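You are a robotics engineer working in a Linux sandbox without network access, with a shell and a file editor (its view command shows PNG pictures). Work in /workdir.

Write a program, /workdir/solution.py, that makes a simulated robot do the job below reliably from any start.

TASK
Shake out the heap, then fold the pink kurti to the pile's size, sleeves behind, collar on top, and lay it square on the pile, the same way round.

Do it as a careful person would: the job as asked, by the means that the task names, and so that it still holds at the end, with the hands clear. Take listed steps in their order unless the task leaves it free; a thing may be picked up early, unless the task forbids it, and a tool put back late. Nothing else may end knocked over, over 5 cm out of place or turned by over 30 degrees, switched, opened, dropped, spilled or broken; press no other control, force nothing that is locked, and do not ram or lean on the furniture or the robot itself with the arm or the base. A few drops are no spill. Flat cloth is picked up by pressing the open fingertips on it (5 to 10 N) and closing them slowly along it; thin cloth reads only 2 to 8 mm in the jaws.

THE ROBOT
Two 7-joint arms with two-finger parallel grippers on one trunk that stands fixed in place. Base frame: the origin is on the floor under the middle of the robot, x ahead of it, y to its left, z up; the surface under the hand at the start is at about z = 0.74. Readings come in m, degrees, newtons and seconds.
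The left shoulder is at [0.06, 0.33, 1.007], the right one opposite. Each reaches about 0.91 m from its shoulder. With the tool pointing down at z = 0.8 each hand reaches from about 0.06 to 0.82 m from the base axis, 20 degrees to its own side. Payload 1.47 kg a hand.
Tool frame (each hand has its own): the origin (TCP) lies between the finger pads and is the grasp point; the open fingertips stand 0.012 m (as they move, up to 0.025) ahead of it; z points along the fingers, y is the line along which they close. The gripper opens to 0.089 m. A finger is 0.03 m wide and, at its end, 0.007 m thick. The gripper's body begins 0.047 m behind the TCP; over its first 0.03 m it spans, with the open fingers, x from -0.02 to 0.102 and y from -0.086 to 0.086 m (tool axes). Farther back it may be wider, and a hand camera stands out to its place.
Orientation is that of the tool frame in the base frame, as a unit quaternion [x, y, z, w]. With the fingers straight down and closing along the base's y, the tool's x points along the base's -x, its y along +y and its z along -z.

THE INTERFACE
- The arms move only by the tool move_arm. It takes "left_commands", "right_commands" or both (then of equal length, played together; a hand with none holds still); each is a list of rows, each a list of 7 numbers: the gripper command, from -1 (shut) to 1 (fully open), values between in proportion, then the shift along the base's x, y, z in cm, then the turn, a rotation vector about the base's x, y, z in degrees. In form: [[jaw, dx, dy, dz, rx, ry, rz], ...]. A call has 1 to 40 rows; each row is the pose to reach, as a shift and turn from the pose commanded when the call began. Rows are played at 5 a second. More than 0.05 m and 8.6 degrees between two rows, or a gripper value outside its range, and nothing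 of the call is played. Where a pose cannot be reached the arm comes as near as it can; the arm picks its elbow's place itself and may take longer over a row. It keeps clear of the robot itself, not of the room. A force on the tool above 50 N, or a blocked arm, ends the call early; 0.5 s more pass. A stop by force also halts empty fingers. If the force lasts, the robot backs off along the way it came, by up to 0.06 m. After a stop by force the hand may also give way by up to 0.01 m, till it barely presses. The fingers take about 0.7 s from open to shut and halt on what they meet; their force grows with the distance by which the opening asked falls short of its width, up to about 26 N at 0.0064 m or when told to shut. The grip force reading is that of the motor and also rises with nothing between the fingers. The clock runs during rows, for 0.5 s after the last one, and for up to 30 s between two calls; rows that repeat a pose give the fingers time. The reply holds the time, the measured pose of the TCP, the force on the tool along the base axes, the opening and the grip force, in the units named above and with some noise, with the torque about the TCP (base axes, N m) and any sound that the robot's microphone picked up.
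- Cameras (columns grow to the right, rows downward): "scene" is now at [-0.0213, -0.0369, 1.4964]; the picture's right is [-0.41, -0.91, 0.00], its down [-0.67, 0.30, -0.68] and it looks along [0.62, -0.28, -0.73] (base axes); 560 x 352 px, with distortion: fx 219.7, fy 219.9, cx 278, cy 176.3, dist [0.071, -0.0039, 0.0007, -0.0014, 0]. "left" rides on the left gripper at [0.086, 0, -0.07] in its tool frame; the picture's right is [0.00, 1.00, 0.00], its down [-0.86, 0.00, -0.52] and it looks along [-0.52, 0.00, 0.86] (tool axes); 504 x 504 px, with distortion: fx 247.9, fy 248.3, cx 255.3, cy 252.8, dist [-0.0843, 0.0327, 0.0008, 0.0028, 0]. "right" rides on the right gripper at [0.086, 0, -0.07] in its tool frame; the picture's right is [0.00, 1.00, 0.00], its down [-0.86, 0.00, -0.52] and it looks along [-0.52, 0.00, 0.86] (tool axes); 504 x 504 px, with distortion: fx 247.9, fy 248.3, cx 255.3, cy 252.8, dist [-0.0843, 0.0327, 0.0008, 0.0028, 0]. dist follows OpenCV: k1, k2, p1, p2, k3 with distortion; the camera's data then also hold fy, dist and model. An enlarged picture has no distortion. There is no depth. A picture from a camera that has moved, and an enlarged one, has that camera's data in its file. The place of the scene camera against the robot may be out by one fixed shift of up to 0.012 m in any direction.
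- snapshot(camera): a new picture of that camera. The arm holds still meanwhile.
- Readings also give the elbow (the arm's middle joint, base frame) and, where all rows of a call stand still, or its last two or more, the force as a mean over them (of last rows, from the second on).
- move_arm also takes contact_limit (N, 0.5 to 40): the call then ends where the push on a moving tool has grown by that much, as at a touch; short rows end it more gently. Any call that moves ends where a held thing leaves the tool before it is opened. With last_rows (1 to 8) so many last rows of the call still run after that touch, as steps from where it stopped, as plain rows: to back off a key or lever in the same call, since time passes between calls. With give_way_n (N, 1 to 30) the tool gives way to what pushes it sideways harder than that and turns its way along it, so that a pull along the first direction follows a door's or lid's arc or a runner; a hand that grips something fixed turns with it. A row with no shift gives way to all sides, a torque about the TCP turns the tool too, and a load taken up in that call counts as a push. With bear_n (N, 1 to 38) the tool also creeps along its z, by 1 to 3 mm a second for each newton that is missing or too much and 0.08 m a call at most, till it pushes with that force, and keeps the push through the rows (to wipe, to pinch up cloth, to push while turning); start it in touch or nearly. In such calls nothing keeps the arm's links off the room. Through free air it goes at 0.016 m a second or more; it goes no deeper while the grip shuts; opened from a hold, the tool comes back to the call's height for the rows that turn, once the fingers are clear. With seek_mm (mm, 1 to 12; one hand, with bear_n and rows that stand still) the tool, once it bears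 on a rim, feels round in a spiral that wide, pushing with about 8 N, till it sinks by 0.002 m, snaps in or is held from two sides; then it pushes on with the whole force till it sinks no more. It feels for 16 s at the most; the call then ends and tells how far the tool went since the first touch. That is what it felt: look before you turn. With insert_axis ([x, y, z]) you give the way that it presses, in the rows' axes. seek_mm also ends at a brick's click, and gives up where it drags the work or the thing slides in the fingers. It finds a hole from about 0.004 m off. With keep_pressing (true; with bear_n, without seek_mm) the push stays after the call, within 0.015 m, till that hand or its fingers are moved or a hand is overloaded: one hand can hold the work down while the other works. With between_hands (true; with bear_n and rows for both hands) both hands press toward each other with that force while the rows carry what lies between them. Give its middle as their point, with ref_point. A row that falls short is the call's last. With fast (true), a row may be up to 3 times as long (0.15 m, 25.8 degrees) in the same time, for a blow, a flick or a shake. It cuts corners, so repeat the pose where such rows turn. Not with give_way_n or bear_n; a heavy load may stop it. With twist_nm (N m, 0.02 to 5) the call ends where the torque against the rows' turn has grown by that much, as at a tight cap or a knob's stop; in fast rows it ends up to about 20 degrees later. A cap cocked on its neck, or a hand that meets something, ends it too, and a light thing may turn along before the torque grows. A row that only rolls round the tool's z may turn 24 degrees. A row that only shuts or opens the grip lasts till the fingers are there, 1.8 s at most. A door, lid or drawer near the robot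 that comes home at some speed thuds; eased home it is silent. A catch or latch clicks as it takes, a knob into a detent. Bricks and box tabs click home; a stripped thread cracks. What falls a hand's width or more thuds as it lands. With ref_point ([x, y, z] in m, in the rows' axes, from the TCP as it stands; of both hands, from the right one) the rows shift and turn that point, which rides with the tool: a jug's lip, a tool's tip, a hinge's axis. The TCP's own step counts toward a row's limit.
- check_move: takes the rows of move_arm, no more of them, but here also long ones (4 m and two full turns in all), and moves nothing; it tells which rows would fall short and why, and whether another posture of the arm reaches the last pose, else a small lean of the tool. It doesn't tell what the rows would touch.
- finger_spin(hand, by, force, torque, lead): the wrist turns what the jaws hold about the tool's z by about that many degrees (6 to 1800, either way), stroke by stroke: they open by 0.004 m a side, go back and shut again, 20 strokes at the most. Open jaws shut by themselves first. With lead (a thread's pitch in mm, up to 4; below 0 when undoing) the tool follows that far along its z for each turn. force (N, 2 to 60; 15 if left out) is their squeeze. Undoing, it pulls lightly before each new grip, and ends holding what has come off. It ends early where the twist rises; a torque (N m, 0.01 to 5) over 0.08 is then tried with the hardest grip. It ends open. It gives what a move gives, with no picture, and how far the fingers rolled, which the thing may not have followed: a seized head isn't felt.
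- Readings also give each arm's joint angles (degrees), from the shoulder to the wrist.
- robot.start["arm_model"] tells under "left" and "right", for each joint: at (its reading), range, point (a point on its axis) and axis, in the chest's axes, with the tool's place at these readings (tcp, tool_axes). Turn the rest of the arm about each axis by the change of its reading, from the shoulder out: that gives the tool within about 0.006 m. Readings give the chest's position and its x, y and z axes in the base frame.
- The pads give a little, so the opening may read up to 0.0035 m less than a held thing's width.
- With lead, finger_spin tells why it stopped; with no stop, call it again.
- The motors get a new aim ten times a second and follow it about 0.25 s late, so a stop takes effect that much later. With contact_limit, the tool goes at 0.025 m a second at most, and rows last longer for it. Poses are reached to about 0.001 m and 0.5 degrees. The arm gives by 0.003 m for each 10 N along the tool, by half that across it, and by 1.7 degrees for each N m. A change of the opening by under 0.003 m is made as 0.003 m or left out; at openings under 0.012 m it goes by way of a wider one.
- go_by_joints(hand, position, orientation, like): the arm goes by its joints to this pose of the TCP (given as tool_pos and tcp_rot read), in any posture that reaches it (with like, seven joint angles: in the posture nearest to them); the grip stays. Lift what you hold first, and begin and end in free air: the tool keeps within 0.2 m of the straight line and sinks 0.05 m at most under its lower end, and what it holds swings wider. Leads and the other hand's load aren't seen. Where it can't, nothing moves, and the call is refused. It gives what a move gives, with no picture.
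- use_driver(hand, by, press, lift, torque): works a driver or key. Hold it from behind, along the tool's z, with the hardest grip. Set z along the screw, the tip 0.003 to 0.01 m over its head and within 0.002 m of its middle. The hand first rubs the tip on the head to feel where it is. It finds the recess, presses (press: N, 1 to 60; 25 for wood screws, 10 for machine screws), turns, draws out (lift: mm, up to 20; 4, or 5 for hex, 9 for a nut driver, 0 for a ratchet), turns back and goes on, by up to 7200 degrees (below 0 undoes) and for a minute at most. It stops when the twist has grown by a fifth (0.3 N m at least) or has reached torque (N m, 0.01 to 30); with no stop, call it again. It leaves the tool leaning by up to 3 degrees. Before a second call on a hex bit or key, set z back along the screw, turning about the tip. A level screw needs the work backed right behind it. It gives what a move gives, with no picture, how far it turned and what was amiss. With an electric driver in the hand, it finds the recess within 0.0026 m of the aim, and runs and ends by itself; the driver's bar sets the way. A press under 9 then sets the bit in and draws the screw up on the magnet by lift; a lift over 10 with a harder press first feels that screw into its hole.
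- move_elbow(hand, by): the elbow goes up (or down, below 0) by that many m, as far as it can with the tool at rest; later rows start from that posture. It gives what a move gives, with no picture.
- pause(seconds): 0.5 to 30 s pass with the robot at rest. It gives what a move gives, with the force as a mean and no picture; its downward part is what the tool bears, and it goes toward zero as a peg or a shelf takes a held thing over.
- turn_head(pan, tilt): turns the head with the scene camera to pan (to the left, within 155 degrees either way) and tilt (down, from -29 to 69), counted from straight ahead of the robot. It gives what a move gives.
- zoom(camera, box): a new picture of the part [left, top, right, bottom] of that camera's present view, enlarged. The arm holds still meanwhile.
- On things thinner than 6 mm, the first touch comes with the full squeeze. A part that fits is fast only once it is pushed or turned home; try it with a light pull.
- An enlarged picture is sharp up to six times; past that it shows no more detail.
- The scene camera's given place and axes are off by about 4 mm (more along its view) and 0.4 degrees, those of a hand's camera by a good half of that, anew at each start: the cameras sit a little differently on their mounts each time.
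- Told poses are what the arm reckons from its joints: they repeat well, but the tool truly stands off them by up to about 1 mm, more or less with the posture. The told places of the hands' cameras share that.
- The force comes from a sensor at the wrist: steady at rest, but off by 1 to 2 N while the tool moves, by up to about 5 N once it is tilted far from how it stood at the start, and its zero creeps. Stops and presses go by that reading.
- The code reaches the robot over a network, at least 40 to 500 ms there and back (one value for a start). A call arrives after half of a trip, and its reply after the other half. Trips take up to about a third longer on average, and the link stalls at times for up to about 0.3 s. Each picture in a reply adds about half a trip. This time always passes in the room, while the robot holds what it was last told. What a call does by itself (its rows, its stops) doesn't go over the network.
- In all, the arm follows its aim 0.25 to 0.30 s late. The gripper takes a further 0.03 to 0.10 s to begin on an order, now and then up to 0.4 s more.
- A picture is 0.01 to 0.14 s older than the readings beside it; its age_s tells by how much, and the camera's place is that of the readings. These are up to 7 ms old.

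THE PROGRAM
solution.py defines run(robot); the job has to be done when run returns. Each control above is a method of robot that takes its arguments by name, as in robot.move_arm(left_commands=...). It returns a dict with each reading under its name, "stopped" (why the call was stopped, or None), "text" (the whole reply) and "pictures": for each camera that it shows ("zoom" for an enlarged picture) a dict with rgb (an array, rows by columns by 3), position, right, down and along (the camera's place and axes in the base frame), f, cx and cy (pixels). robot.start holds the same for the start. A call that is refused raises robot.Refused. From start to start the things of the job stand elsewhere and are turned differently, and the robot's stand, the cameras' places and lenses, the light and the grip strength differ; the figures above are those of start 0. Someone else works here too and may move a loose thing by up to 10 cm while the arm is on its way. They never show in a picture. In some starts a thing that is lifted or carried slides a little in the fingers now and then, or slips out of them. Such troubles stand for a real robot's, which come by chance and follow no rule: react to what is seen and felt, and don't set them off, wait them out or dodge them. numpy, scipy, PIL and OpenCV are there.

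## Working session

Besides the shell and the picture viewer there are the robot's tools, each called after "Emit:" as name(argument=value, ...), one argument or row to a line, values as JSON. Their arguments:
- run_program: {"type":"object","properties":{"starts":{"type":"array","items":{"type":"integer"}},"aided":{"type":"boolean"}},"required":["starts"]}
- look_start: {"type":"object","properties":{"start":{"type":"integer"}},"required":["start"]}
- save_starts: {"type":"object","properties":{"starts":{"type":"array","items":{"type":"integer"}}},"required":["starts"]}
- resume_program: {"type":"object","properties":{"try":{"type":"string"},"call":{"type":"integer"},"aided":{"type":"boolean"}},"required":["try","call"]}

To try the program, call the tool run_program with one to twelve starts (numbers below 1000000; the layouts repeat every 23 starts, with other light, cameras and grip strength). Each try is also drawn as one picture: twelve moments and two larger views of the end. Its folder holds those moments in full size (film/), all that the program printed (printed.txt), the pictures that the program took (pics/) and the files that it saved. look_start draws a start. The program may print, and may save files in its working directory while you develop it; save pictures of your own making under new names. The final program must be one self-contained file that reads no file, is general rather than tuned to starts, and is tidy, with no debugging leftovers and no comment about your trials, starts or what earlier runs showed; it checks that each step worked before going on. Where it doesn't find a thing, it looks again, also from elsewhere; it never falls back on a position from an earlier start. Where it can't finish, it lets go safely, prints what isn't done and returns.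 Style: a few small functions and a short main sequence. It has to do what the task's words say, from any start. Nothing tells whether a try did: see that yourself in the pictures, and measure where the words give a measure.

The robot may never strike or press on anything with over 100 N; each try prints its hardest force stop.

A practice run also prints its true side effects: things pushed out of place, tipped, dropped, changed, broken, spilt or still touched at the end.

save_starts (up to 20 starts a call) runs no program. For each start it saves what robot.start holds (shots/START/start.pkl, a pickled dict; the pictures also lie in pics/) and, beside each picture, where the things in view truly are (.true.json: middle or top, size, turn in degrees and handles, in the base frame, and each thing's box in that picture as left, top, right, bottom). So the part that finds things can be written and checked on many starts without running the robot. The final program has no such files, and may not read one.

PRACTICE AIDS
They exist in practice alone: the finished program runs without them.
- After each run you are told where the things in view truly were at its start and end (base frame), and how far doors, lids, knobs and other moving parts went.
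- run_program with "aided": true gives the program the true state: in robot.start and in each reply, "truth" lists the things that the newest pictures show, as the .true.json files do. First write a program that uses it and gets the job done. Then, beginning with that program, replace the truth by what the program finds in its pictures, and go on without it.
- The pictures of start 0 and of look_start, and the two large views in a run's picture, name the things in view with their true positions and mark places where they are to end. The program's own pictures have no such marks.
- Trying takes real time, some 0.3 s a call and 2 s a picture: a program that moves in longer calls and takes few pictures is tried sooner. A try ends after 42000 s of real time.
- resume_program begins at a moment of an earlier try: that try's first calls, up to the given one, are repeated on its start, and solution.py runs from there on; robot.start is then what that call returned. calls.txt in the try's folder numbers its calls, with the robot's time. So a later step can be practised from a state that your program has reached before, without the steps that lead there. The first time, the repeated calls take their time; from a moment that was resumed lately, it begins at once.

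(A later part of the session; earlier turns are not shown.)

```bash
cd /workdir; mkdir -p dev; cat > dev/lib0.py <<'EOF'
import numpy as np, cv2, time, pickle
from scipy.spatial.transform import Rotation as Rot, Slerp

class Arms:
    def __init__(s, robot):
        s.r=robot; s.last=robot.start
        s.pos={h:np.array(robot.start[h+'_tool_pos'],float) for h in ('left','right')}
        s.rot={h:Rot.from_quat(robot.start[h+'_tcp_rot']) for h in ('left','right')}
        s.jaw={h:(1.0 if robot.start[h+'_opening']>0.08 else -1.0) for h in ('left','right')}
    def sync(s):
        for h in s.pos:
            s.pos[h]=np.array(s.last[h+'_tool_pos'],float); s.rot[h]=Rot.from_quat(s.last[h+'_tcp_rot'])
    def go(s, step=0.04, turn=7.5, **kw):
        goals={h:kw.pop(h) for h in ('left','right') if h in kw}
        n=1
        for h,(p,r,j) in goals.items():
            n=max(n,int(np.ceil(np.linalg.norm(np.array(p)-s.pos[h])/step)),int(np.ceil(np.degrees((r*s.rot[h].inv()).magnitude())/turn)))
        cmd={}
        for h,(p,r,j) in goals.items():
            d=(np.array(p)-s.pos[h])*100; rv=(r*s.rot[h].inv()).as_rotvec(degrees=True)
            cmd[h+'_commands']=[[j,*(d*k/n),*(rv*k/n)] for k in range(1,n+1)]
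        s.last=s.r.move_arm(**cmd,**kw)
        for h,(p,r,j) in goals.items():
            s.pos[h]=np.array(p,float); s.rot[h]=r; s.jaw[h]=j
        if s.last['stopped']: s.sync()
        return s.last
def down(yaw=0): return Rot.from_euler('z',yaw,degrees=True)*Rot.from_quat([0,1,0,0])
EOF
cat dev/lib0.py > solution.py; cat >> solution.py <<'EOF'
def run(robot):
    A=Arms(robot)
    t=time.time()
    r=A.go(left=([0.35,0.45,1.05],down(0),1), right=([0.55,-0.33,1.0],down(0),1))
    print(r['text'], r.keys(), r['pictures'].keys(), time.time()-t)
    r=robot.snapshot(camera='right'); print(r['text'],r.keys())
    r=robot.zoom(camera='right',box=[150,150,350,350]); print(r['text'],{k:v for k,v in r['pictures']['zoom'].items() if k!='rgb'},r['pictures']['zoom']['rgb'].shape)
    for pan,tilt in [(0,55),(30,50),(0,15),(70,30),(-60,30),(0,69)]:
        r=robot.turn_head(pan=pan,tilt=tilt); print(r['text'], time.time()-t)
    r=robot.zoom(camera='scene',box=[140,0,420,176]); print(r['text'],{k:v for k,v in r['pictures']['zoom'].items() if k!='rgb'},r['pictures']['zoom']['rgb'].shape)
    print(r.get('truth'))
EOF
```

```text
(no output)
```

Emit:
run_program(
  starts=[0],
  aided=true,
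)

```text
start 0: the program ran to its end; ended at 15 s after 10 calls; force stops 0; side effects: none; picture: runs/004_start0/film.png
truly, at the start (base frame, m): pink kurti middle [0.662, -0.377, 0.772], its own corners (two of the hem, then the upper outer ends) [[0.661, -0.298, 0.741], [0.666, -0.371, 0.741], [0.562, -0.422, 0.741], [0.742, -0.326, 0.741]], the middle of its top edge [0.636, -0.46, 0.745], 21% lying open; folded yellow kurti middle [0.389, -0.077, 0.771], turned -81.0 degrees; folded green kurti middle [0.4, -0.066, 0.75], turned -83.0 degrees
truly, at the end (base frame, m): pink kurti middle [0.662, -0.377, 0.772], its own corners (two of the hem, then the upper outer ends) [[0.661, -0.298, 0.741], [0.666, -0.371, 0.741], [0.562, -0.422, 0.741], [0.742, -0.326, 0.741]], the middle of its top edge [0.636, -0.46, 0.745], 21% lying open; folded yellow kurti middle [0.389, -0.077, 0.771], turned -81.0 degrees; folded green kurti middle [0.4, -0.066, 0.75], turned -83.0 degrees
1] 7.407793760299683
t: 13.1
left_tool_pos: [0.3501, 0.4487, 1.0501]
left_tcp_rot: [-0.002, 1.0, -0.001, -0.001]
left_contact_force: [0.0, 0.0, -0.3]
left_moment: [-0.01, 0.0, 0.0]
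left_opening: 0.0888
left_grip_force: 0.0
left_joint angles: [35.1, -46.3, -39.2, 131.1, -27.1, 88.3, -173.2]
left_elbow: [-0.0709, 0.4631, 1.239]
right_tool_pos: [0.5496, -0.3311, 0.9999]
right_tcp_rot: [0.0, 1.0, 0.0, 0.0]
right_contact_force: [0.1, 0.2, 0.1]
right_moment: [-0.03, 0.01, 0.0]
right_opening: 0.0888
right_grip_force: 0.0
right_joint angles: [-103.6, -33.9, 86.3, 106.3, 34.6, 78.6, 154.2]
right_elbow: [0.1489, -0.1859, 1.252]
chest position: [-0.0, 0.0001, 1.0069]
chest axes: [[1.0, 0.0, 0.0], [0.0, 1.0, 0.0], [0.0, 0.0, 1.0]]
head pan, tilt: [-60.0, 30.1] 9.103869915008545
t: 14.9
left_tool_pos: [0.3501, 0.4487, 1.0501]
left_tcp_rot: [-0.001, 1.0, -0.001, -0.001]
left_contact_force: [0.0, -0.1, 0.0]
left_moment: [0.01, 0.0, 0.0]
left_opening: 0.0888
left_grip_force: 0.0
left_joint angles: [35.1, -46.3, -39.2, 131.1, -27.1, 88.3, -173.2]
left_elbow: [-0.0709, 0.4631, 1.239]
right_tool_pos: [0.5496, -0.3311, 0.9999]
right_tcp_rot: [0.0, 1.0, 0.0, 0.0]
right_contact_force: [0.0, 0.1, 0.1]
right_moment: [-0.01, -0.01, 0.0]
right_opening: 0.0888
right_grip_force: 0.1
right_joint angles: [-103.6, -33.9, 86.3, 106.2, 34.6, 78.6, 154.2]
right_elbow: [0.1489, -0.1859, 1.252]
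chest position: [-0.0, 0.0001, 1.0069]
chest axes: [[1.0, 0.0, 0.0], [0.0, 1.0, 0.0], [0.0, 0.0, 1.0]]
head pan, tilt: [-0.1, 68.8] 10.162641525268555
2.05 times; it has an f, cx and cy of its own {'position': array([-4.1300e-02, -1.0000e-04,  1.4677e+00]), 'right': array([-0.0017, -1.    ,  0.    ]), 'down': array([-0.9323,  0.0016, -0.3616]), 'along': array([ 3.616e-01, -6.000e-04, -9.323e-01]), 'f': 451.1, 'cx': 275.4, 'cy': 349.2, 'age_s': 0.024} (350, 560, 3)
[{'name': 'pink kurti', 'centre': [0.662, -0.377, 0.772], 'corners': [[0.542, -0.419, 0.748], [0.613, -0.474, 0.742], [0.765, -0.311, 0.743], [0.717, -0.278, 0.744]], 'top_z': 0.851, 'own_corners': [[0.661, -0.298, 0.741], [0.666, -0.371, 0.741], [0.562, -0.422, 0.741], [0.742, -0.326, 0.741]], 'lies_open': 0.21, 'neck': [0.636, -0.46, 0.745]}, {'name': 'folded yellow kurti', 'centre': [0.389, -0.077, 0.771], 'size': [0.189, 0.229, 0.021], 'yaw': -81.0, 'tilt': 0, 'foot_top_z': [0.761, 0.782]}, {'name': 'folded green kurti', 'centre': [0.4, -0.066, 0.75], 'size': [0.189, 0.229, 0.021], 'yaw': -83.0, 'tilt': 0, 'foot_top_z': [0.738, 0.762]}]
```

```bash
cd /workdir; ls -R runs | head -80
```

```text
runs:
003_start1
004_start0

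runs/003_start1:
pics

runs/003_start1/pics:
000_left.json
000_left.png
000_right.json
000_right.png
000_scene.json
000_scene.png

runs/004_start0:
calls.txt
film
film.png
pics
printed.txt
solution.py

runs/004_start0/film:
00_0s.png
01_0s.png
02_5s.png
03_5s.png
04_5s.png
05_5s.png
06_10s.png
07_10s.png
08_10s.png
09_10s.png
10_15s.png
11_15s.png

runs/004_start0/pics:
000_left.json
000_left.png
000_right.json
000_right.png
000_scene.json
000_scene.png
002_right.json
002_right.png
003_zoom.json
003_zoom.png
012_zoom.json
012_zoom.png
```

```bash
cd /workdir; cat runs/004_start0/calls.txt; grep -v -E "^(left|right|chest)" runs/004_start0/printed.txt | cut -c1-600
```

```text
1 3.8 s move_arm
2 3.9 s snapshot
3 4.0 s zoom
4 5.4 s turn_head
5 7.0 s turn_head
6 8.6 s turn_head
7 10.5 s turn_head
8 13.1 s turn_head
9 14.9 s turn_head
10 14.9 s zoom
t: 3.8
head pan, tilt: [-24.5, 47.1] dict_keys(['stopped', 'text', 't', 'left_tool_pos', 'left_tcp_rot', 'left_contact_force', 'left_moment', 'left_opening', 'left_grip_force', 'left_joint angles', 'left_elbow', 'right_tool_pos', 'right_tcp_rot', 'right_contact_force', 'right_moment', 'right_opening', 'right_grip_force', 'right_joint angles', 'right_elbow', "left joints allow a turn about the tool's z of", "right joints allow a turn about the tool's z of", 'chest position', 'chest axes', 'head pan, tilt', 'truth', 'pictures']) dict_keys([]) 2.5570077896118164
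taken dict_keys(['stopped', 'text', 'taken', 'truth', 'pictures'])
2.45 times; it has an f, cx and cy of its own {'position': array([ 0.4639, -0.3309,  1.0702]), 'right': array([-1.6e-03,  1.0e+00,  4.0e-04]), 'down': array([0.8559, 0.0011, 0.5171]), 'along': array([ 0.5171,  0.0012, -0.8559]), 'f': 607.6, 'cx': 266.7, 'cy': 259.4, 'age_s': 0.036} (504, 504, 3)
t: 5.4
head pan, tilt: [-0.1, 54.9] 4.3637919425964355
t: 7.0
head pan, tilt: [30.0, 50.0] 5.5015504360198975
t: 8.6
head pan, tilt: [0.1, 15.0] 6.357141494750977
t: 10.5
head pan, tilt: [70.0, 30.1] 7.407793760299683
t: 13.1
head pan, tilt: [-60.0, 30.1] 9.103869915008545
t: 14.9
head pan, tilt: [-0.1, 68.8] 10.162641525268555
2.05 times; it has an f, cx and cy of its own {'position': array([-4.1300e-02, -1.0000e-04,  1.4677e+00]), 'right': array([-0.0017, -1.    ,  0.    ]), 'down': array([-0.9323,  0.0016, -0.3616]), 'along': array([ 3.616e-01, -6.000e-04, -9.323e-01]), 'f': 451.1, 'cx': 275.4, 'cy': 349.2, 'age_s': 0.024} (350, 560, 3)
[{'name': 'pink kurti', 'centre': [0.662, -0.377, 0.772], 'corners': [[0.542, -0.419, 0.748], [0.613, -0.474, 0.742], [0.765, -0.311, 0.743], [0.717, -0.278, 0.744]], 'top_z': 0.851, 'own_corners': [[0.661, -0.298, 0.741], [0.666, -0.371, 0.741], [0.562, -0.422, 0.741], [0.742, -0.326, 0.741]], 'lies_open': 0.21, 'neck': [0.636, -0.46, 0.745]}, {'name': 'folded yellow kurti', 'centre': [0.389, -0.077, 0.771], 'size': [0.189, 0.229, 0.021], 'yaw': -81.0, 'tilt': 0, 'foot_top_z': [0.761, 0.782]}, {'name': 'folded green kurti', 'centre': [0.4, -0.066, 0.75], 'size': [0.189, 0.229, 0.021], 'yaw': 
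```

View /workdir/runs/004_start0/film.png

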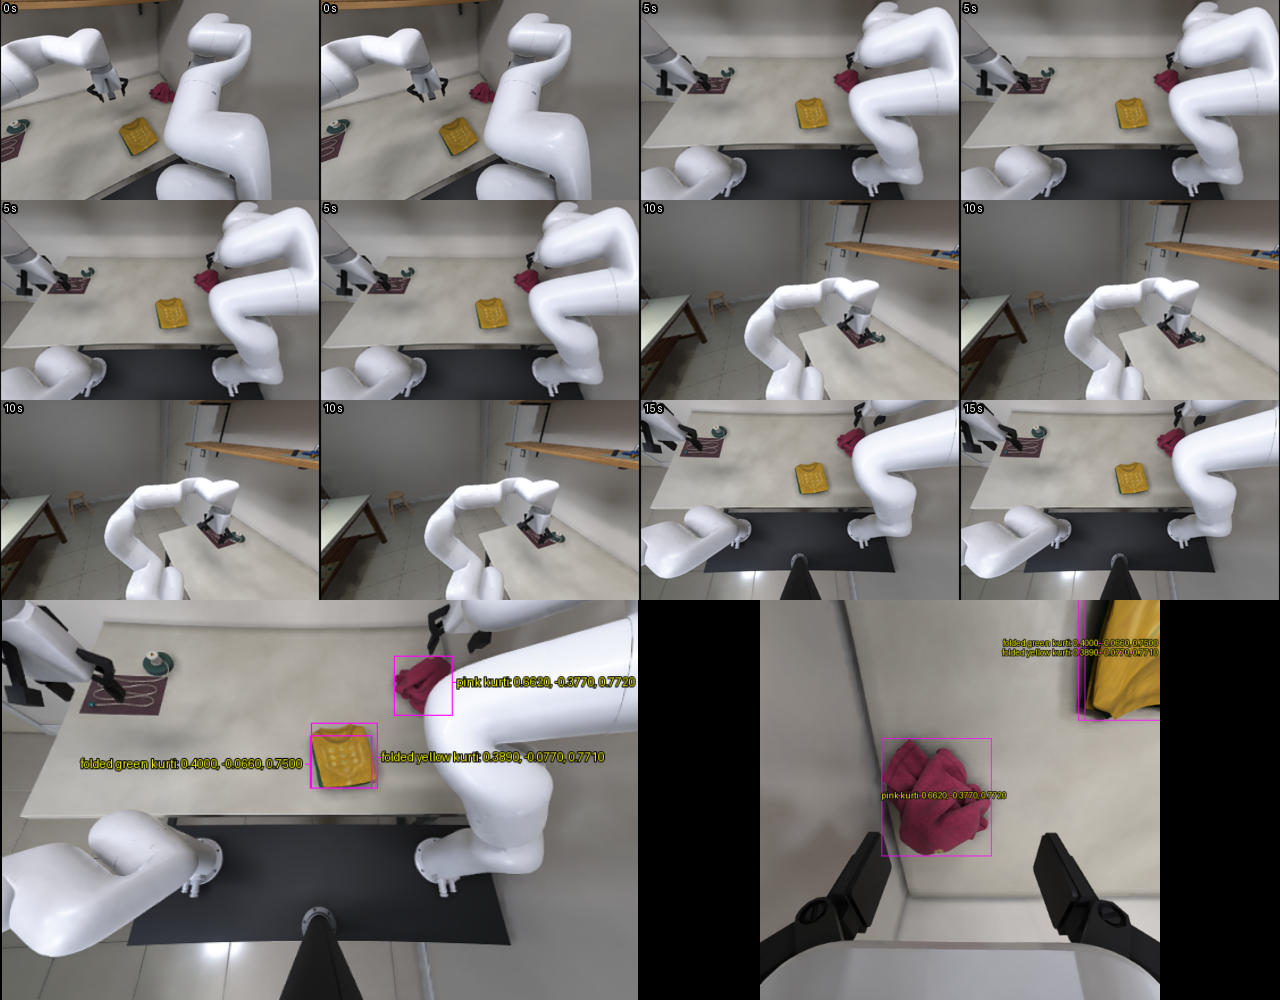

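View /workdir/runs/004_start0/pics/003_zoom.png

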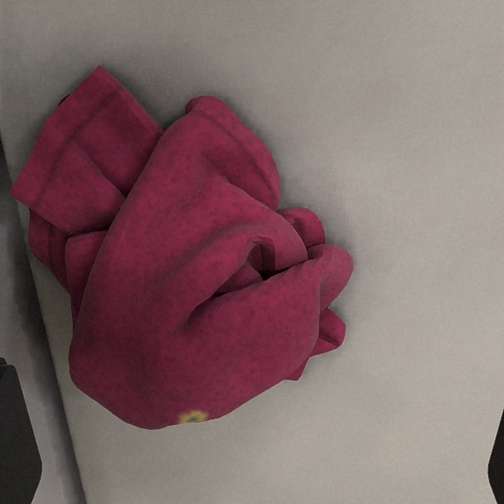

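```bash
cd /workdir; cat dev/lib0.py > solution.py; cat >> solution.py <<'EOF'
def run(robot):
    A=Arms(robot)
    t=time.time()
    r=A.go(left=([0.30,0.55,1.05],down(0),1), right=([0.40,-0.33,1.05],down(0),1))
    for pan,tilt in [(0,55),(30,50),(0,15),(50,10),(-30,10)]:
        r=robot.turn_head(pan=pan,tilt=tilt); robot.snapshot(camera='scene')
    robot.turn_head(pan=0,tilt=45)
    robot.snapshot(camera='left');robot.snapshot(camera='right')
    r=A.go(left=([0.35,-0.05,1.0],down(0),1))
    robot.snapshot(camera='left')
    robot.zoom(camera='left',box=[120,100,400,380])
    r=A.go(left=([0.30,0.55,1.05],down(0),1))
    c=np.array([0.662,-0.36,0.9])
    r=A.go(right=(c,down(0),1)); robot.snapshot(camera='right')
    r=A.go(right=([c[0],c[1],0.78],down(0),1),contact_limit=5); print(r['text'], time.time()-t)
    r=A.go(right=(A.pos['right'],down(0),-1)); print(r['text'], time.time()-t)
    r=A.go(right=([0.55,-0.3,1.05],down(0),-1)); print(r['text'], time.time()-t)
    robot.snapshot(camera='scene')
    r=A.go(right=([0.55,-0.1,1.3],down(0),-1)); print(r['text'], time.time()-t)
    robot.snapshot(camera='scene')
    r=A.go(right=([0.55,0.1,1.3],down(0),-1)); print(r['text'], time.time()-t)
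    robot.snapshot(camera='scene')
    r=robot.zoom(camera='scene',box=[120,0,400,200]); print(r['truth'])
    r=A.go(right=([0.55,0.1,1.3],down(90),-1)); print(r['text'], time.time()-t)
    r=robot.zoom(camera='scene',box=[120,0,400,200]); print(r['truth'])
    r=A.go(right=([0.55,0.1,1.3],down(-90),-1)); print(r['text'], time.time()-t)
    r=robot.zoom(camera='scene',box=[120,0,400,200]); print(r['truth'])
EOF
```

```text
(no output)
```

Emit:
run_program(
  starts=[0],
  aided=true,
)

```text
start 0: the program ran to its end; ended at 47 s after 33 calls; force stops 0; side effects: child kurti is still touched; picture: runs/005_start0/film.png
truly, at the start (base frame, m): pink kurti middle [0.662, -0.377, 0.772], its own corners (two of the hem, then the upper outer ends) [[0.661, -0.298, 0.741], [0.666, -0.371, 0.741], [0.562, -0.422, 0.741], [0.742, -0.326, 0.741]], the middle of its top edge [0.636, -0.46, 0.745], 21% lying open; folded yellow kurti middle [0.389, -0.077, 0.771], turned -81.0 degrees; folded green kurti middle [0.4, -0.066, 0.75], turned -83.0 degrees
truly, at the end (base frame, m): pink kurti middle [0.547, -0.152, 1.155], its own corners (two of the hem, then the upper outer ends) [[0.555, -0.13, 1.128], [0.55, -0.149, 1.165], [0.478, -0.157, 1.079], [0.6, -0.119, 1.027]], the middle of its top edge [0.537, -0.162, 1.064], 12% lying open
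72]}]
t: 43.5
left_tool_pos: [0.3007, 0.5488, 1.0497]
left_tcp_rot: [-0.001, 1.0, 0.0, -0.001]
left_contact_force: [-0.2, -0.1, 0.0]
left_moment: [0.01, -0.02, 0.0]
left_opening: 0.0888
left_grip_force: 0.0
left_joint angles: [51.7, -73.9, -47.2, 125.4, -49.3, 112.0, -168.3]
left_elbow: [-0.0781, 0.5671, 1.122]
right_tool_pos: [0.5485, -0.1523, 1.2193]
right_tcp_rot: [0.71, -0.705, 0.004, -0.002]
right_contact_force: [0.0, 0.2, -0.6]
right_moment: [-0.03, 0.01, -0.15]
right_opening: 0.0163
right_grip_force: 22.0
right_joint angles: [-131.5, -50.5, 63.3, 39.0, 79.2, 134.9, 84.9]
right_elbow: [0.235, -0.203, 1.2111]
right joints allow a turn about the tool's z of: [90.0, -260.0]
chest position: [-0.0, 0.0001, 1.0069]
chest axes: [[1.0, 0.0, 0.0], [0.0, 1.0, 0.0], [0.0, 0.0, 1.0]]
head pan, tilt: [0.1, 45.0] 275.33031940460205
[{'name': 'pink kurti', 'centre': [0.549, -0.153, 1.158], 'corners': [[0.467, -0.122, 1.104], [0.522, -0.247, 1.151], [0.614, -0.189, 1.113], [0.587, -0.071, 1.08]], 'top_z': 1.24, 'own_corners': [[0.527, -0.147, 1.13], [0.545, -0.15, 1.166], [0.56, -0.228, 1.089], [0.514, -0.097, 1.033]], 'lies_open': 0.13, 'neck': [0.561, -0.165, 1.067]}]
t: 46.8
left_tool_pos: [0.3007, 0.5488, 1.0497]
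left_tcp_rot: [-0.001, 1.0, 0.0, -0.001]
left_contact_force: [-0.1, -0.1, -0.1]
left_moment: [0.02, -0.01, -0.01]
left_opening: 0.0888
left_grip_force: 0.0
left_joint angles: [51.7, -73.9, -47.2, 125.4, -49.3, 112.0, -168.3]
left_elbow: [-0.0781, 0.5671, 1.122]
right_tool_pos: [0.5479, -0.153, 1.2191]
right_tcp_rot: [0.004, 1.0, -0.004, 0.002]
right_contact_force: [0.2, -0.1, -0.2]
right_moment: [0.03, 0.02, 0.13]
right_opening: 0.0161
right_grip_force: 20.2
right_joint angles: [-134.5, -53.5, 54.1, 37.8, 89.9, 139.1, 175.7]
right_elbow: [0.2433, -0.205, 1.206]
right hand out of reach, approached as far as the arm can: row 13 (row 13: joint 7 at its end (1 is at the shoulder); short by 0.001 m and 7.0 degrees)
right joints allow a turn about the tool's z of: [0.0, -350.0]
chest position: [-0.0, 0.0001, 1.0069]
chest axes: [[1.0, 0.0, 0.0], [0.0, 1.0, 0.0], [0.0, 0.0, 1.0]]
head pan, tilt: [0.1, 45.0] 335.2800850868225
[{'name': 'pink kurti', 'centre': [0.547, -0.152, 1.155], 'corners': [[0.456, -0.122, 1.146], [0.504, -0.216, 1.109], [0.627, -0.19, 1.074], [0.57, -0.072, 1.098]], 'top_z': 1.239, 'own_corners': [[0.555, -0.13, 1.128], [0.55, -0.149, 1.165], [0.48, -0.161, 1.079], [0.6, -0.117, 1.027]], 'lies_open': 0.12, 'neck': [0.537, -0.163, 1.064]}]
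```

```bash
cd /workdir; ls runs/005*/pics; cat runs/005*/calls.txt; grep -E "^(t:|right_tool|right_cont|right_open|head|stop|\[)" runs/005*/printed.txt | cut -c1-500
```

```text
000_left.json
000_left.png
000_right.json
000_right.png
000_scene.json
000_scene.png
004_scene.json
004_scene.png
006_scene.json
006_scene.png
008_scene.json
008_scene.png
010_scene.json
010_scene.png
012_scene.json
012_scene.png
014_left.json
014_left.png
015_right.json
015_right.png
018_left.json
018_left.png
019_zoom.json
019_zoom.png
023_right.json
023_right.png
029_scene.json
029_scene.png
031_scene.json
031_scene.png
033_scene.json
033_scene.png
034_zoom.json
034_zoom.png
036_zoom.json
036_zoom.png
039_zoom.json
039_zoom.png
1 4.4 s move_arm
2 5.8 s turn_head
3 6.0 s snapshot
4 7.4 s turn_head
5 7.5 s snapshot
6 9.1 s turn_head
7 9.1 s snapshot
8 10.9 s turn_head
9 11.0 s snapshot
10 13.0 s turn_head
11 13.1 s snapshot
12 14.6 s turn_head
13 14.7 s snapshot
14 14.8 s snapshot
15 18.9 s move_arm
16 19.0 s snapshot
17 19.1 s zoom
18 23.8 s move_arm
19 26.0 s move_arm
20 26.1 s snapshot
21 31.6 s move_arm
22 34.4 s move_arm
23 36.8 s move_arm
24 36.8 s snapshot
25 39.0 s move_arm
26 39.1 s snapshot
27 40.2 s move_arm
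28 40.3 s snapshot
29 40.4 s zoom
30 43.5 s move_arm
31 43.5 s zoom
32 46.8 s move_arm
33 46.9 s zoom
t: 31.6
right_tool_pos: [0.6617, -0.3602, 0.7808]
right_contact_force: [0.3, 0.0, 2.6]
right_opening: 0.0888
head pan, tilt: [0.1, 45.0] 58.01542401313782
t: 34.4
right_tool_pos: [0.6627, -0.3612, 0.7843]
right_contact_force: [-0.4, -0.7, 6.9]
right_opening: 0.0185
head pan, tilt: [0.1, 45.0] 117.41086959838867
t: 36.8
right_tool_pos: [0.5496, -0.3009, 1.0493]
right_contact_force: [0.1, -0.1, -0.6]
right_opening: 0.0175
head pan, tilt: [0.1, 45.0] 166.5046579837799
t: 39.0
right_tool_pos: [0.5497, -0.1627, 1.2213]
right_contact_force: [-0.2, 0.3, -0.6]
right_opening: 0.0175
head pan, tilt: [0.1, 45.0] 205.57124590873718
t: 40.2
right_tool_pos: [0.549, -0.1522, 1.2194]
right_contact_force: [0.2, -0.1, -0.4]
right_opening: 0.0175
head pan, tilt: [0.1, 45.0] 222.83849549293518
[{'name': 'pink kurti', 'centre': [0.548, -0.153, 1.162], 'corners': [[0.453, -0.121, 1.162], [0.51, -0.223, 1.121], [0.637, -0.186, 1.077], [0.588, -0.07, 1.113]], 'top_z': 1.242, 'own_corners': [[0.555, -0.132, 1.132], [0.551, -0.15, 1.168], [0.468, -0.166, 1.097], [0.604, -0.108, 1.043]], 'lies_open': 0.13, 'neck': [0.535, -0.174, 1.072]}]
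t: 43.5
right_tool_pos: [0.5485, -0.1523, 1.2193]
right_contact_force: [0.0, 0.2, -0.6]
right_opening: 0.0163
head pan, tilt: [0.1, 45.0] 275.33031940460205
[{'name': 'pink kurti', 'centre': [0.549, -0.153, 1.158], 'corners': [[0.467, -0.122, 1.104], [0.522, -0.247, 1.151], [0.614, -0.189, 1.113], [0.587, -0.071, 1.08]], 'top_z': 1.24, 'own_corners': [[0.527, -0.147, 1.13], [0.545, -0.15, 1.166], [0.56, -0.228, 1.089], [0.514, -0.097, 1.033]], 'lies_open': 0.13, 'neck': [0.561, -0.165, 1.067]}]
t: 46.8
right_tool_pos: [0.5479, -0.153, 1.2191]
right_contact_force: [0.2, -0.1, -0.2]
right_opening: 0.0161
head pan, tilt: [0.1, 45.0] 335.2800850868225
[{'name': 'pink kurti', 'centre': [0.547, -0.152, 1.155], 'corners': [[0.456, -0.122, 1.146], [0.504, -0.216, 1.109], [0.627, -0.19, 1.074], [0.57, -0.072, 1.098]], 'top_z': 1.239, 'own_corners': [[0.555, -0.13, 1.128], [0.55, -0.149, 1.165], [0.48, -0.161, 1.079], [0.6, -0.117, 1.027]], 'lies_open': 0.12, 'neck': [0.537, -0.163, 1.064]}]
```

View /workdir/runs/005_start0/film.png

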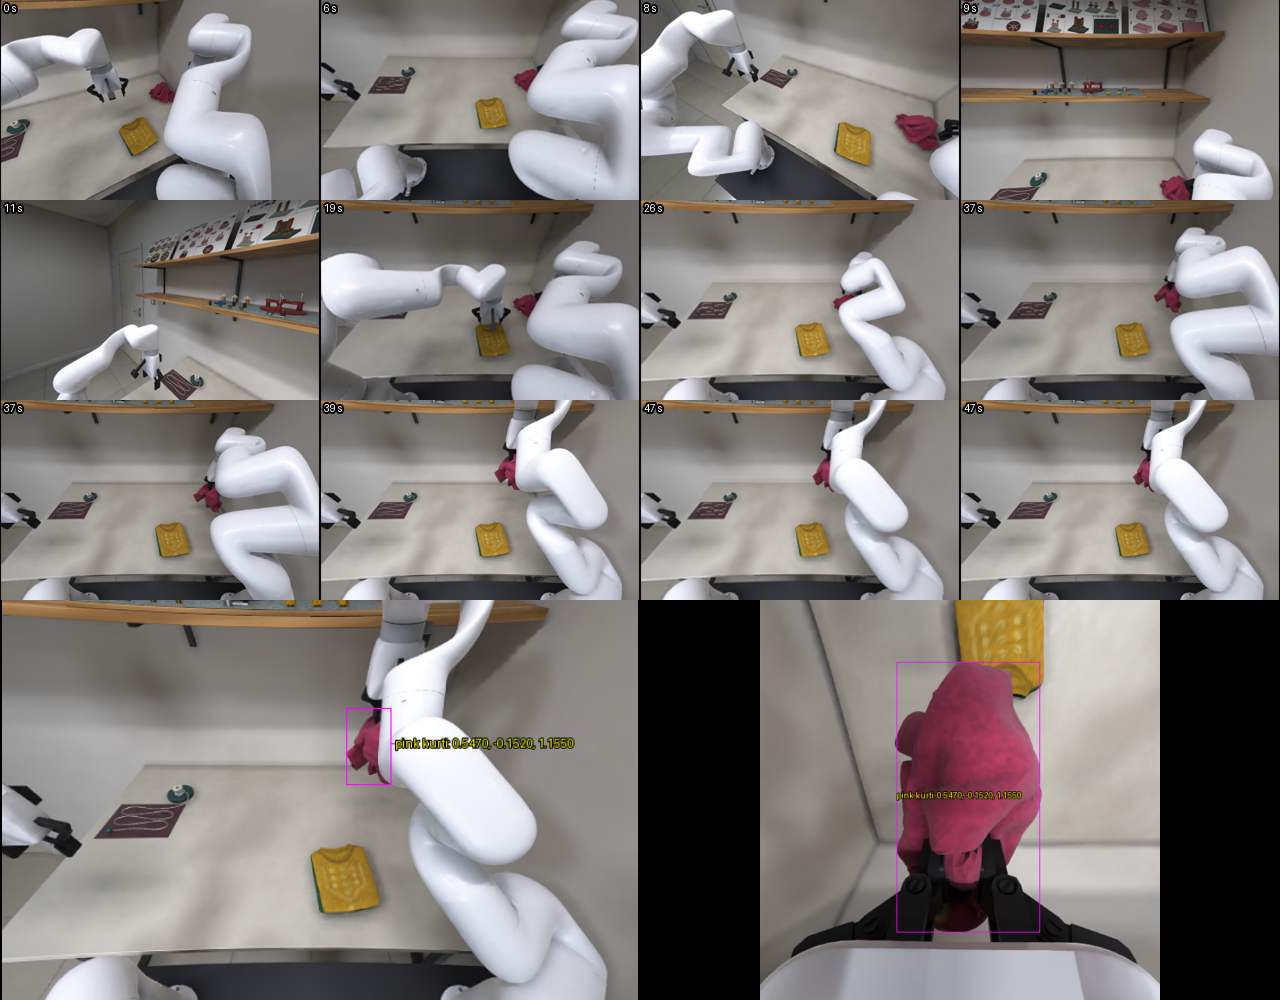

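```bash
cd /workdir; which gcc g++ cc clang rustc go tcc as ld; python3 -V; python3 -c "
import pkgutil; print(sorted(m.name for m in pkgutil.iter_modules() if not m.name.startswith('_') and 'site-packages' in str(m.module_finder) or 'dist-packages' in str(m.module_finder)))"; lscpu | head -20; python3 -c "
import cv2, numpy as np
p='runs/005_start0/pics/'
ims=[cv2.imread(p+f'{s}_scene.png') for s in ['004','006','008','010','012','033']]
cv2.imwrite('viz/a.png',cv2.resize(np.vstack([np.hstack(ims[r*2:r*2+2]) for r in range(3)]),None,fx=1.4,fy=1.4,interpolation=cv2.INTER_CUBIC))
ims=[cv2.imread(p+f'{s}.png') for s in ['014_left','015_right','018_left','019_zoom']]
cv2.imwrite('viz/b.png',np.vstack([np.hstack(ims[r*2:r*2+2]) for r in range(2)]))
"
```

```text
Python 3.13.15
['OpenGL', 'PIL', 'absl', 'etils', 'fsspec', 'glfw', 'importlib_resources', 'mujoco', 'numpy', 'scipy', 'typing_extensions', 'zipp']which: no gcc in (/usr/local/sbin:/usr/local/bin:/usr/sbin:/usr/bin:/sbin:/bin)
which: no g++ in (/usr/local/sbin:/usr/local/bin:/usr/sbin:/usr/bin:/sbin:/bin)
which: no cc in (/usr/local/sbin:/usr/local/bin:/usr/sbin:/usr/bin:/sbin:/bin)
which: no clang in (/usr/local/sbin:/usr/local/bin:/usr/sbin:/usr/bin:/sbin:/bin)
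which: no rustc in (/usr/local/sbin:/usr/local/bin:/usr/sbin:/usr/bin:/sbin:/bin)
which: no go in (/usr/local/sbin:/usr/local/bin:/usr/sbin:/usr/bin:/sbin:/bin)
which: no tcc in (/usr/local/sbin:/usr/local/bin:/usr/sbin:/usr/bin:/sbin:/bin)
which: no as in (/usr/local/sbin:/usr/local/bin:/usr/sbin:/usr/bin:/sbin:/bin)
which: no ld in (/usr/local/sbin:/usr/local/bin:/usr/sbin:/usr/bin:/sbin:/bin)
bash: lscpu: command not found
```

View /workdir/viz/a.png

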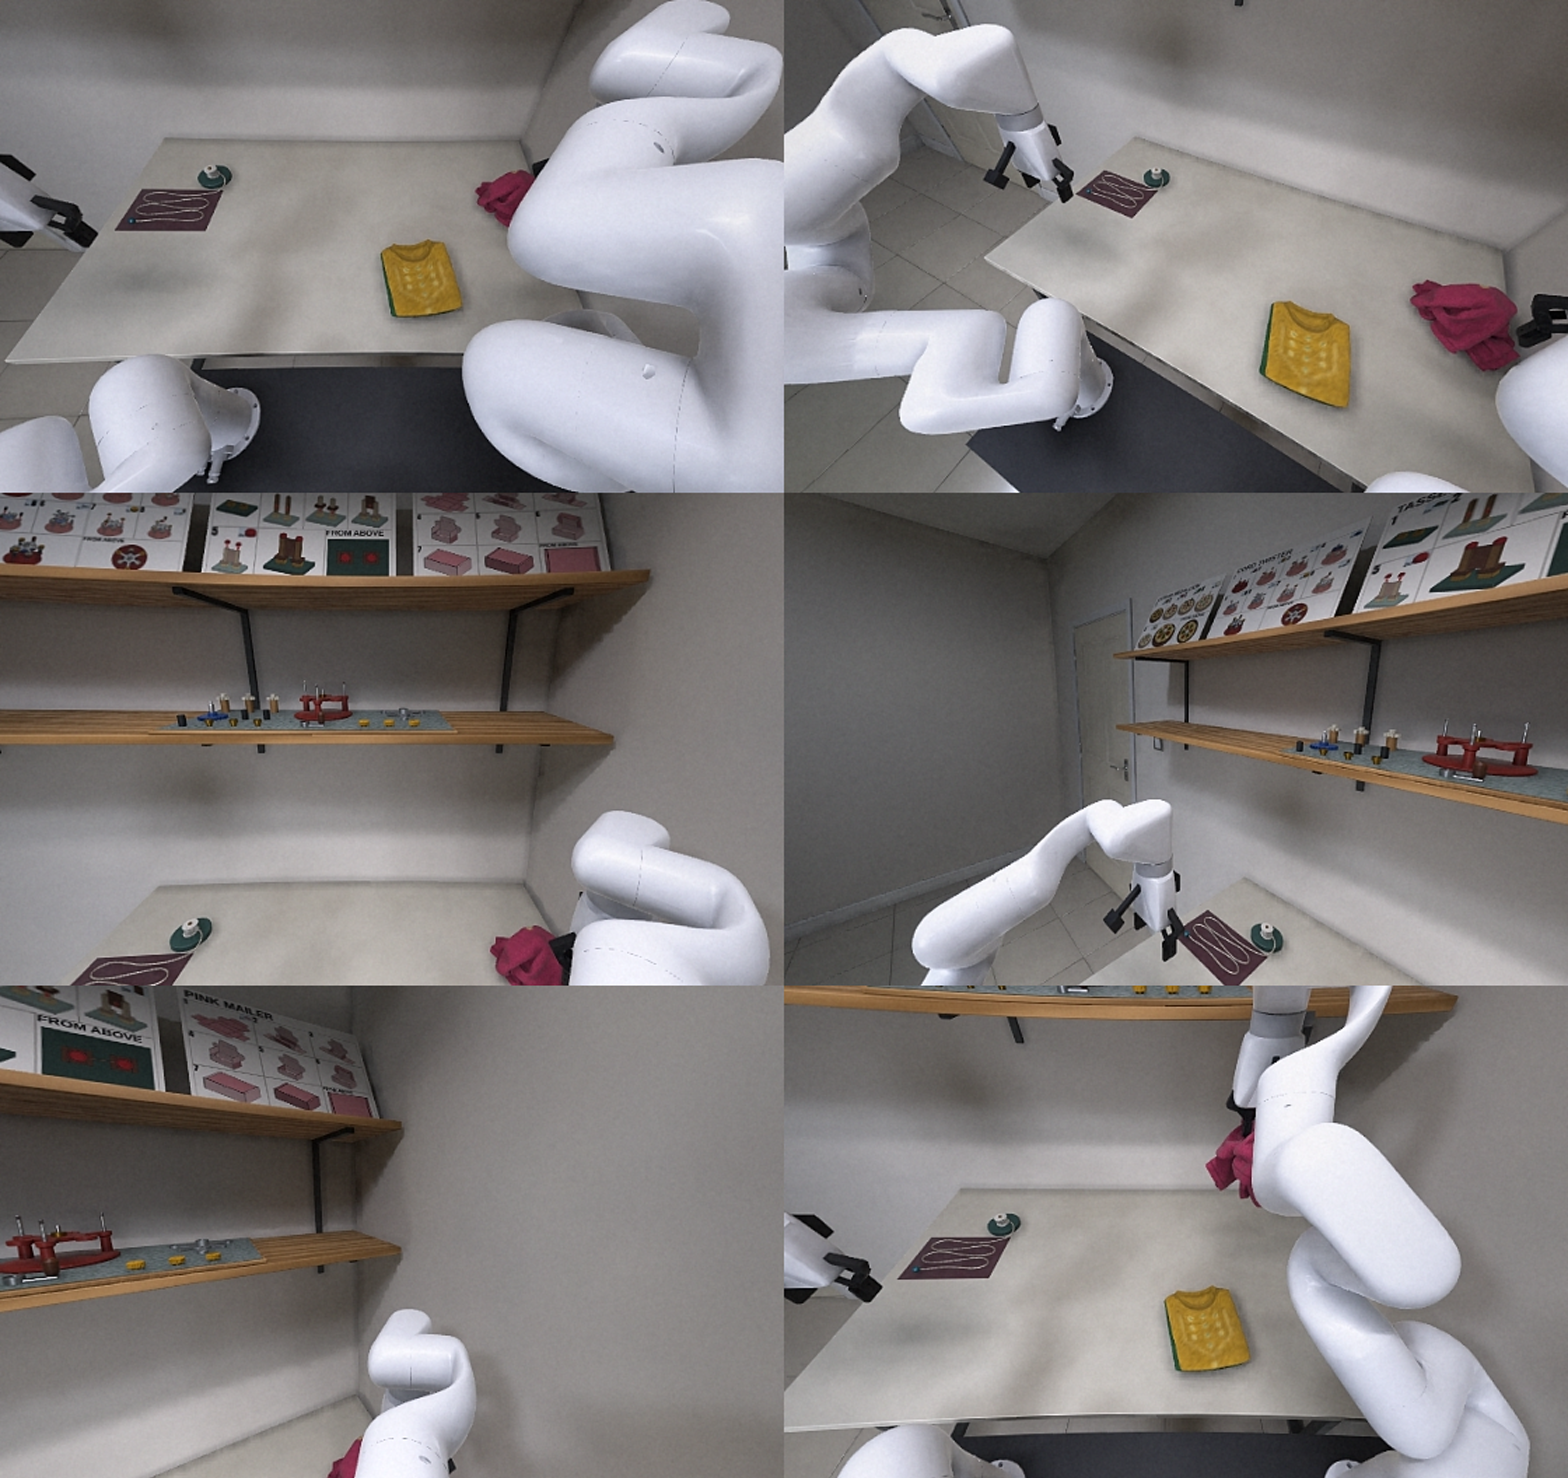

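View /workdir/viz/b.png

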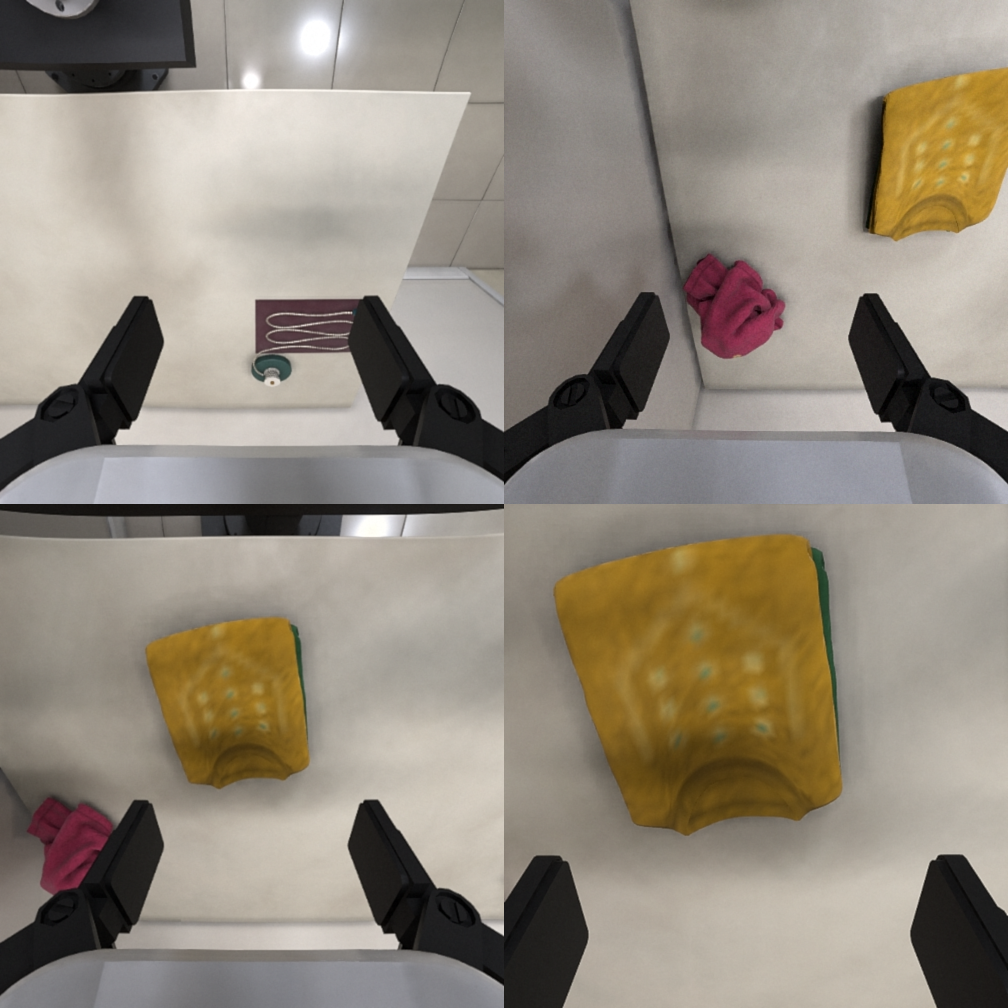

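```bash
cd /workdir; cat > dev/geo.py <<'EOF'
import numpy as np, cv2, json, pickle
def load(path):
    c=json.load(open(path+'.json')); c={k:(np.array(v,float) if isinstance(v,list) else v) for k,v in c.items()}
    c['rgb']=cv2.imread(path+'.png')[:,:,::-1].copy(); return c
def KD(c):
    return np.array([[c['f'],0,c['cx']],[0,c.get('fy',c['f']),c['cy']],[0,0,1.]]), np.array(c.get('dist',np.zeros(5)),float)
def axes(c): return np.array([c['right'],c['down'],c['along']],float)
def rays(c,uv):
    K,D=KD(c); n=cv2.undistortPoints(np.array(uv,float).reshape(-1,1,2),K,D).reshape(-1,2)
    return np.c_[n,np.ones(len(n))]@axes(c)
def onplane(c,uv,val=0.74,ax=2):
    r=rays(c,uv); return c['position']+r*((val-c['position'][ax])/r[:,ax])[:,None]
def project(c,P):
    q=(np.array(P,float).reshape(-1,3)-c['position'])@axes(c).T
    K,D=KD(c); z=np.maximum(q[:,2],1e-6); x=q[:,0]/z;y=q[:,1]/z; r2=x*x+y*y
    g=1+D[0]*r2+D[1]*r2**2+D[4]*r2**3
    xd=x*g+2*D[2]*x*y+D[3]*(r2+2*x*x); yd=y*g+D[2]*(r2+2*y*y)+2*D[3]*x*y
    uv=np.c_[K[0,0]*xd+K[0,2],K[1,1]*yd+K[1,2]]
    uv[(q[:,2]<0.01)|(r2>4)]=-1e4
    return uv
def ortho(c,x0=0.15,x1=0.95,y0=-0.55,y1=1.0,res=0.002,z=0.74):
    xs=np.arange(x1,x0,-res); ys=np.arange(y1,y0,-res)
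    X,Y=np.meshgrid(xs,ys,indexing='ij')
    uv=project(c,np.c_[X.ravel(),Y.ravel(),np.full(X.size,z)]).reshape(*X.shape,2).astype(np.float32)
    return cv2.remap(c['rgb'],uv[...,0],uv[...,1],cv2.INTER_CUBIC)
def grid(im,x1=0.95,y1=1.0,res=0.002,step=0.1):
    im=im.copy()
    for x in np.arange(0,1.2,step):
        r=int(round((x1-x)/res))
        if 0<=r<im.shape[0]: cv2.line(im,(0,r),(8,r),(0,0,255),1); cv2.putText(im,'%.2f'%x,(10,r+4),0,0.35,(0,0,255),1)
    for y in np.arange(-1,1.2,step):
        q=int(round((y1-y)/res))
        if 0<=q<im.shape[1]: cv2.line(im,(q,0),(q,8),(0,0,255),1); cv2.putText(im,'%.2f'%y,(q-12,20),0,0.35,(0,0,255),1)
    for x in np.arange(0,1.2,step):
        for y in np.arange(-1,1.2,step):
            cv2.circle(im,(int(round((y1-y)/res)),int(round((x1-x)/res))),1,(0,0,255),-1)
    return im
def save(p,rgb): cv2.imwrite(p,np.ascontiguousarray(rgb[:,:,::-1]))
EOF
python3 -c "
import sys; sys.path.insert(0,'dev')
from geo import *
p='runs/005_start0/pics/'
a=load(p+'004_scene'); b=load(p+'014_left'); 
save('viz/a.png',np.vstack([grid(ortho(a,x1=1.0,x0=0.1),x1=1.0),grid(ortho(b,x1=1.0,x0=0.1),x1=1.0)]))
c=load(p+'008_scene')
f=lambda u,v:(u/1.4,(v-493)/1.4)
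print('corner',onplane(c,[f(526,881)]))
for y in (-0.48,-0.5,-0.52): print('shelf1 front',onplane(c,[f(612,736),f(612,745),f(548,712),f(649,571)],y,1))
print(c['position'])
import glob
for s in range(23):
    c=load(f'shots/{s}/pics/000_scene'); print(s,c['position'],c['f'],c['rgb'].shape, load(f'shots/{s}/pics/000_left')['f'])
ims=[]
for s in range(0,12):
    c=load(f'shots/{s}/pics/000_scene'); ims.append(grid(ortho(c,x1=1.0,x0=0.1,y0=-0.65,res=0.003),x1=1.0,res=0.003))
save('viz/b.png',np.vstack([np.hstack(ims[r*3:r*3+3]) for r in range(4)]))
"

```

```text
corner [[ 1.00270132 -0.50771321  0.74      ]]
shelf1 front [[ 0.66885785 -0.48        1.38201044]
 [ 0.66382051 -0.48        1.36326762]
 [ 0.94287048 -0.48        1.3868318 ]
 [ 0.66783634 -0.48        1.69707431]]
shelf1 front [[ 0.69654039 -0.5         1.37492216]
 [ 0.69129325 -0.5         1.35539872]
 [ 0.98196546 -0.5         1.37994433]
 [ 0.69547634 -0.5         1.70310823]]
shelf1 front [[ 0.72422294 -0.52        1.36783388]
 [ 0.71876599 -0.52        1.34752982]
 [ 1.02106044 -0.52        1.37305686]
 [ 0.72311633 -0.52        1.70914214]]
[4.2000e-03 2.0000e-04 1.5522e+00]
0 [-0.0213 -0.0369  1.4964] 219.7 (352, 560, 3) 247.9
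1 [-0.0198 -0.0333  1.4964] 276.9 (352, 560, 3) 247.9
2 [-0.0251 -0.043   1.4957] 282.2 (352, 560, 3) 247.9
3 [-0.0217 -0.0372  1.4963] 278.9 (352, 560, 3) 247.9
4 [-0.0177 -0.0268  1.4961] 272.4 (352, 560, 3) 247.9
5 [-0.0187 -0.0334  1.4981] 259.8 (352, 560, 3) 247.9
6 [-0.0231 -0.0388  1.4953] 280.7 (352, 560, 3) 247.9
7 [-0.0218 -0.0394  1.4976] 223.3 (352, 560, 3) 247.9
8 [-0.0262 -0.0456  1.496 ] 285.2 (352, 560, 3) 247.9
9 [-0.0168 -0.0297  1.4989] 213.0 (352, 560, 3) 247.9
10 [-0.0212 -0.038   1.4974] 265.5 (352, 560, 3) 247.9
11 [-0.017  -0.0322  1.5001] 264.2 (352, 560, 3) 247.9
12 [-0.0225 -0.0327  1.4925] 230.4 (352, 560, 3) 247.9
13 [-0.0285 -0.0453  1.4931] 245.4 (352, 560, 3) 247.9
14 [-0.0195 -0.0321  1.4963] 248.4 (352, 560, 3) 247.9
15 [-0.0271 -0.0463  1.4954] 252.3 (352, 560, 3) 247.9
16 [-0.0224 -0.0349  1.4939] 244.1 (352, 560, 3) 247.9
17 [-0.021  -0.0337  1.495 ] 262.8 (352, 560, 3) 247.9
18 [-0.0196 -0.0338  1.4971] 227.4 (352, 560, 3) 247.9
19 [-0.0198 -0.0377  1.4994] 215.7 (352, 560, 3) 247.9
20 [-0.022  -0.0406  1.498 ] 247.8 (352, 560, 3) 247.9
21 [-0.0276 -0.057   1.5049] 224.2 (352, 560, 3) 247.9
22 [-0.0203 -0.0368  1.498 ] 247.5 (352, 560, 3) 247.9
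```

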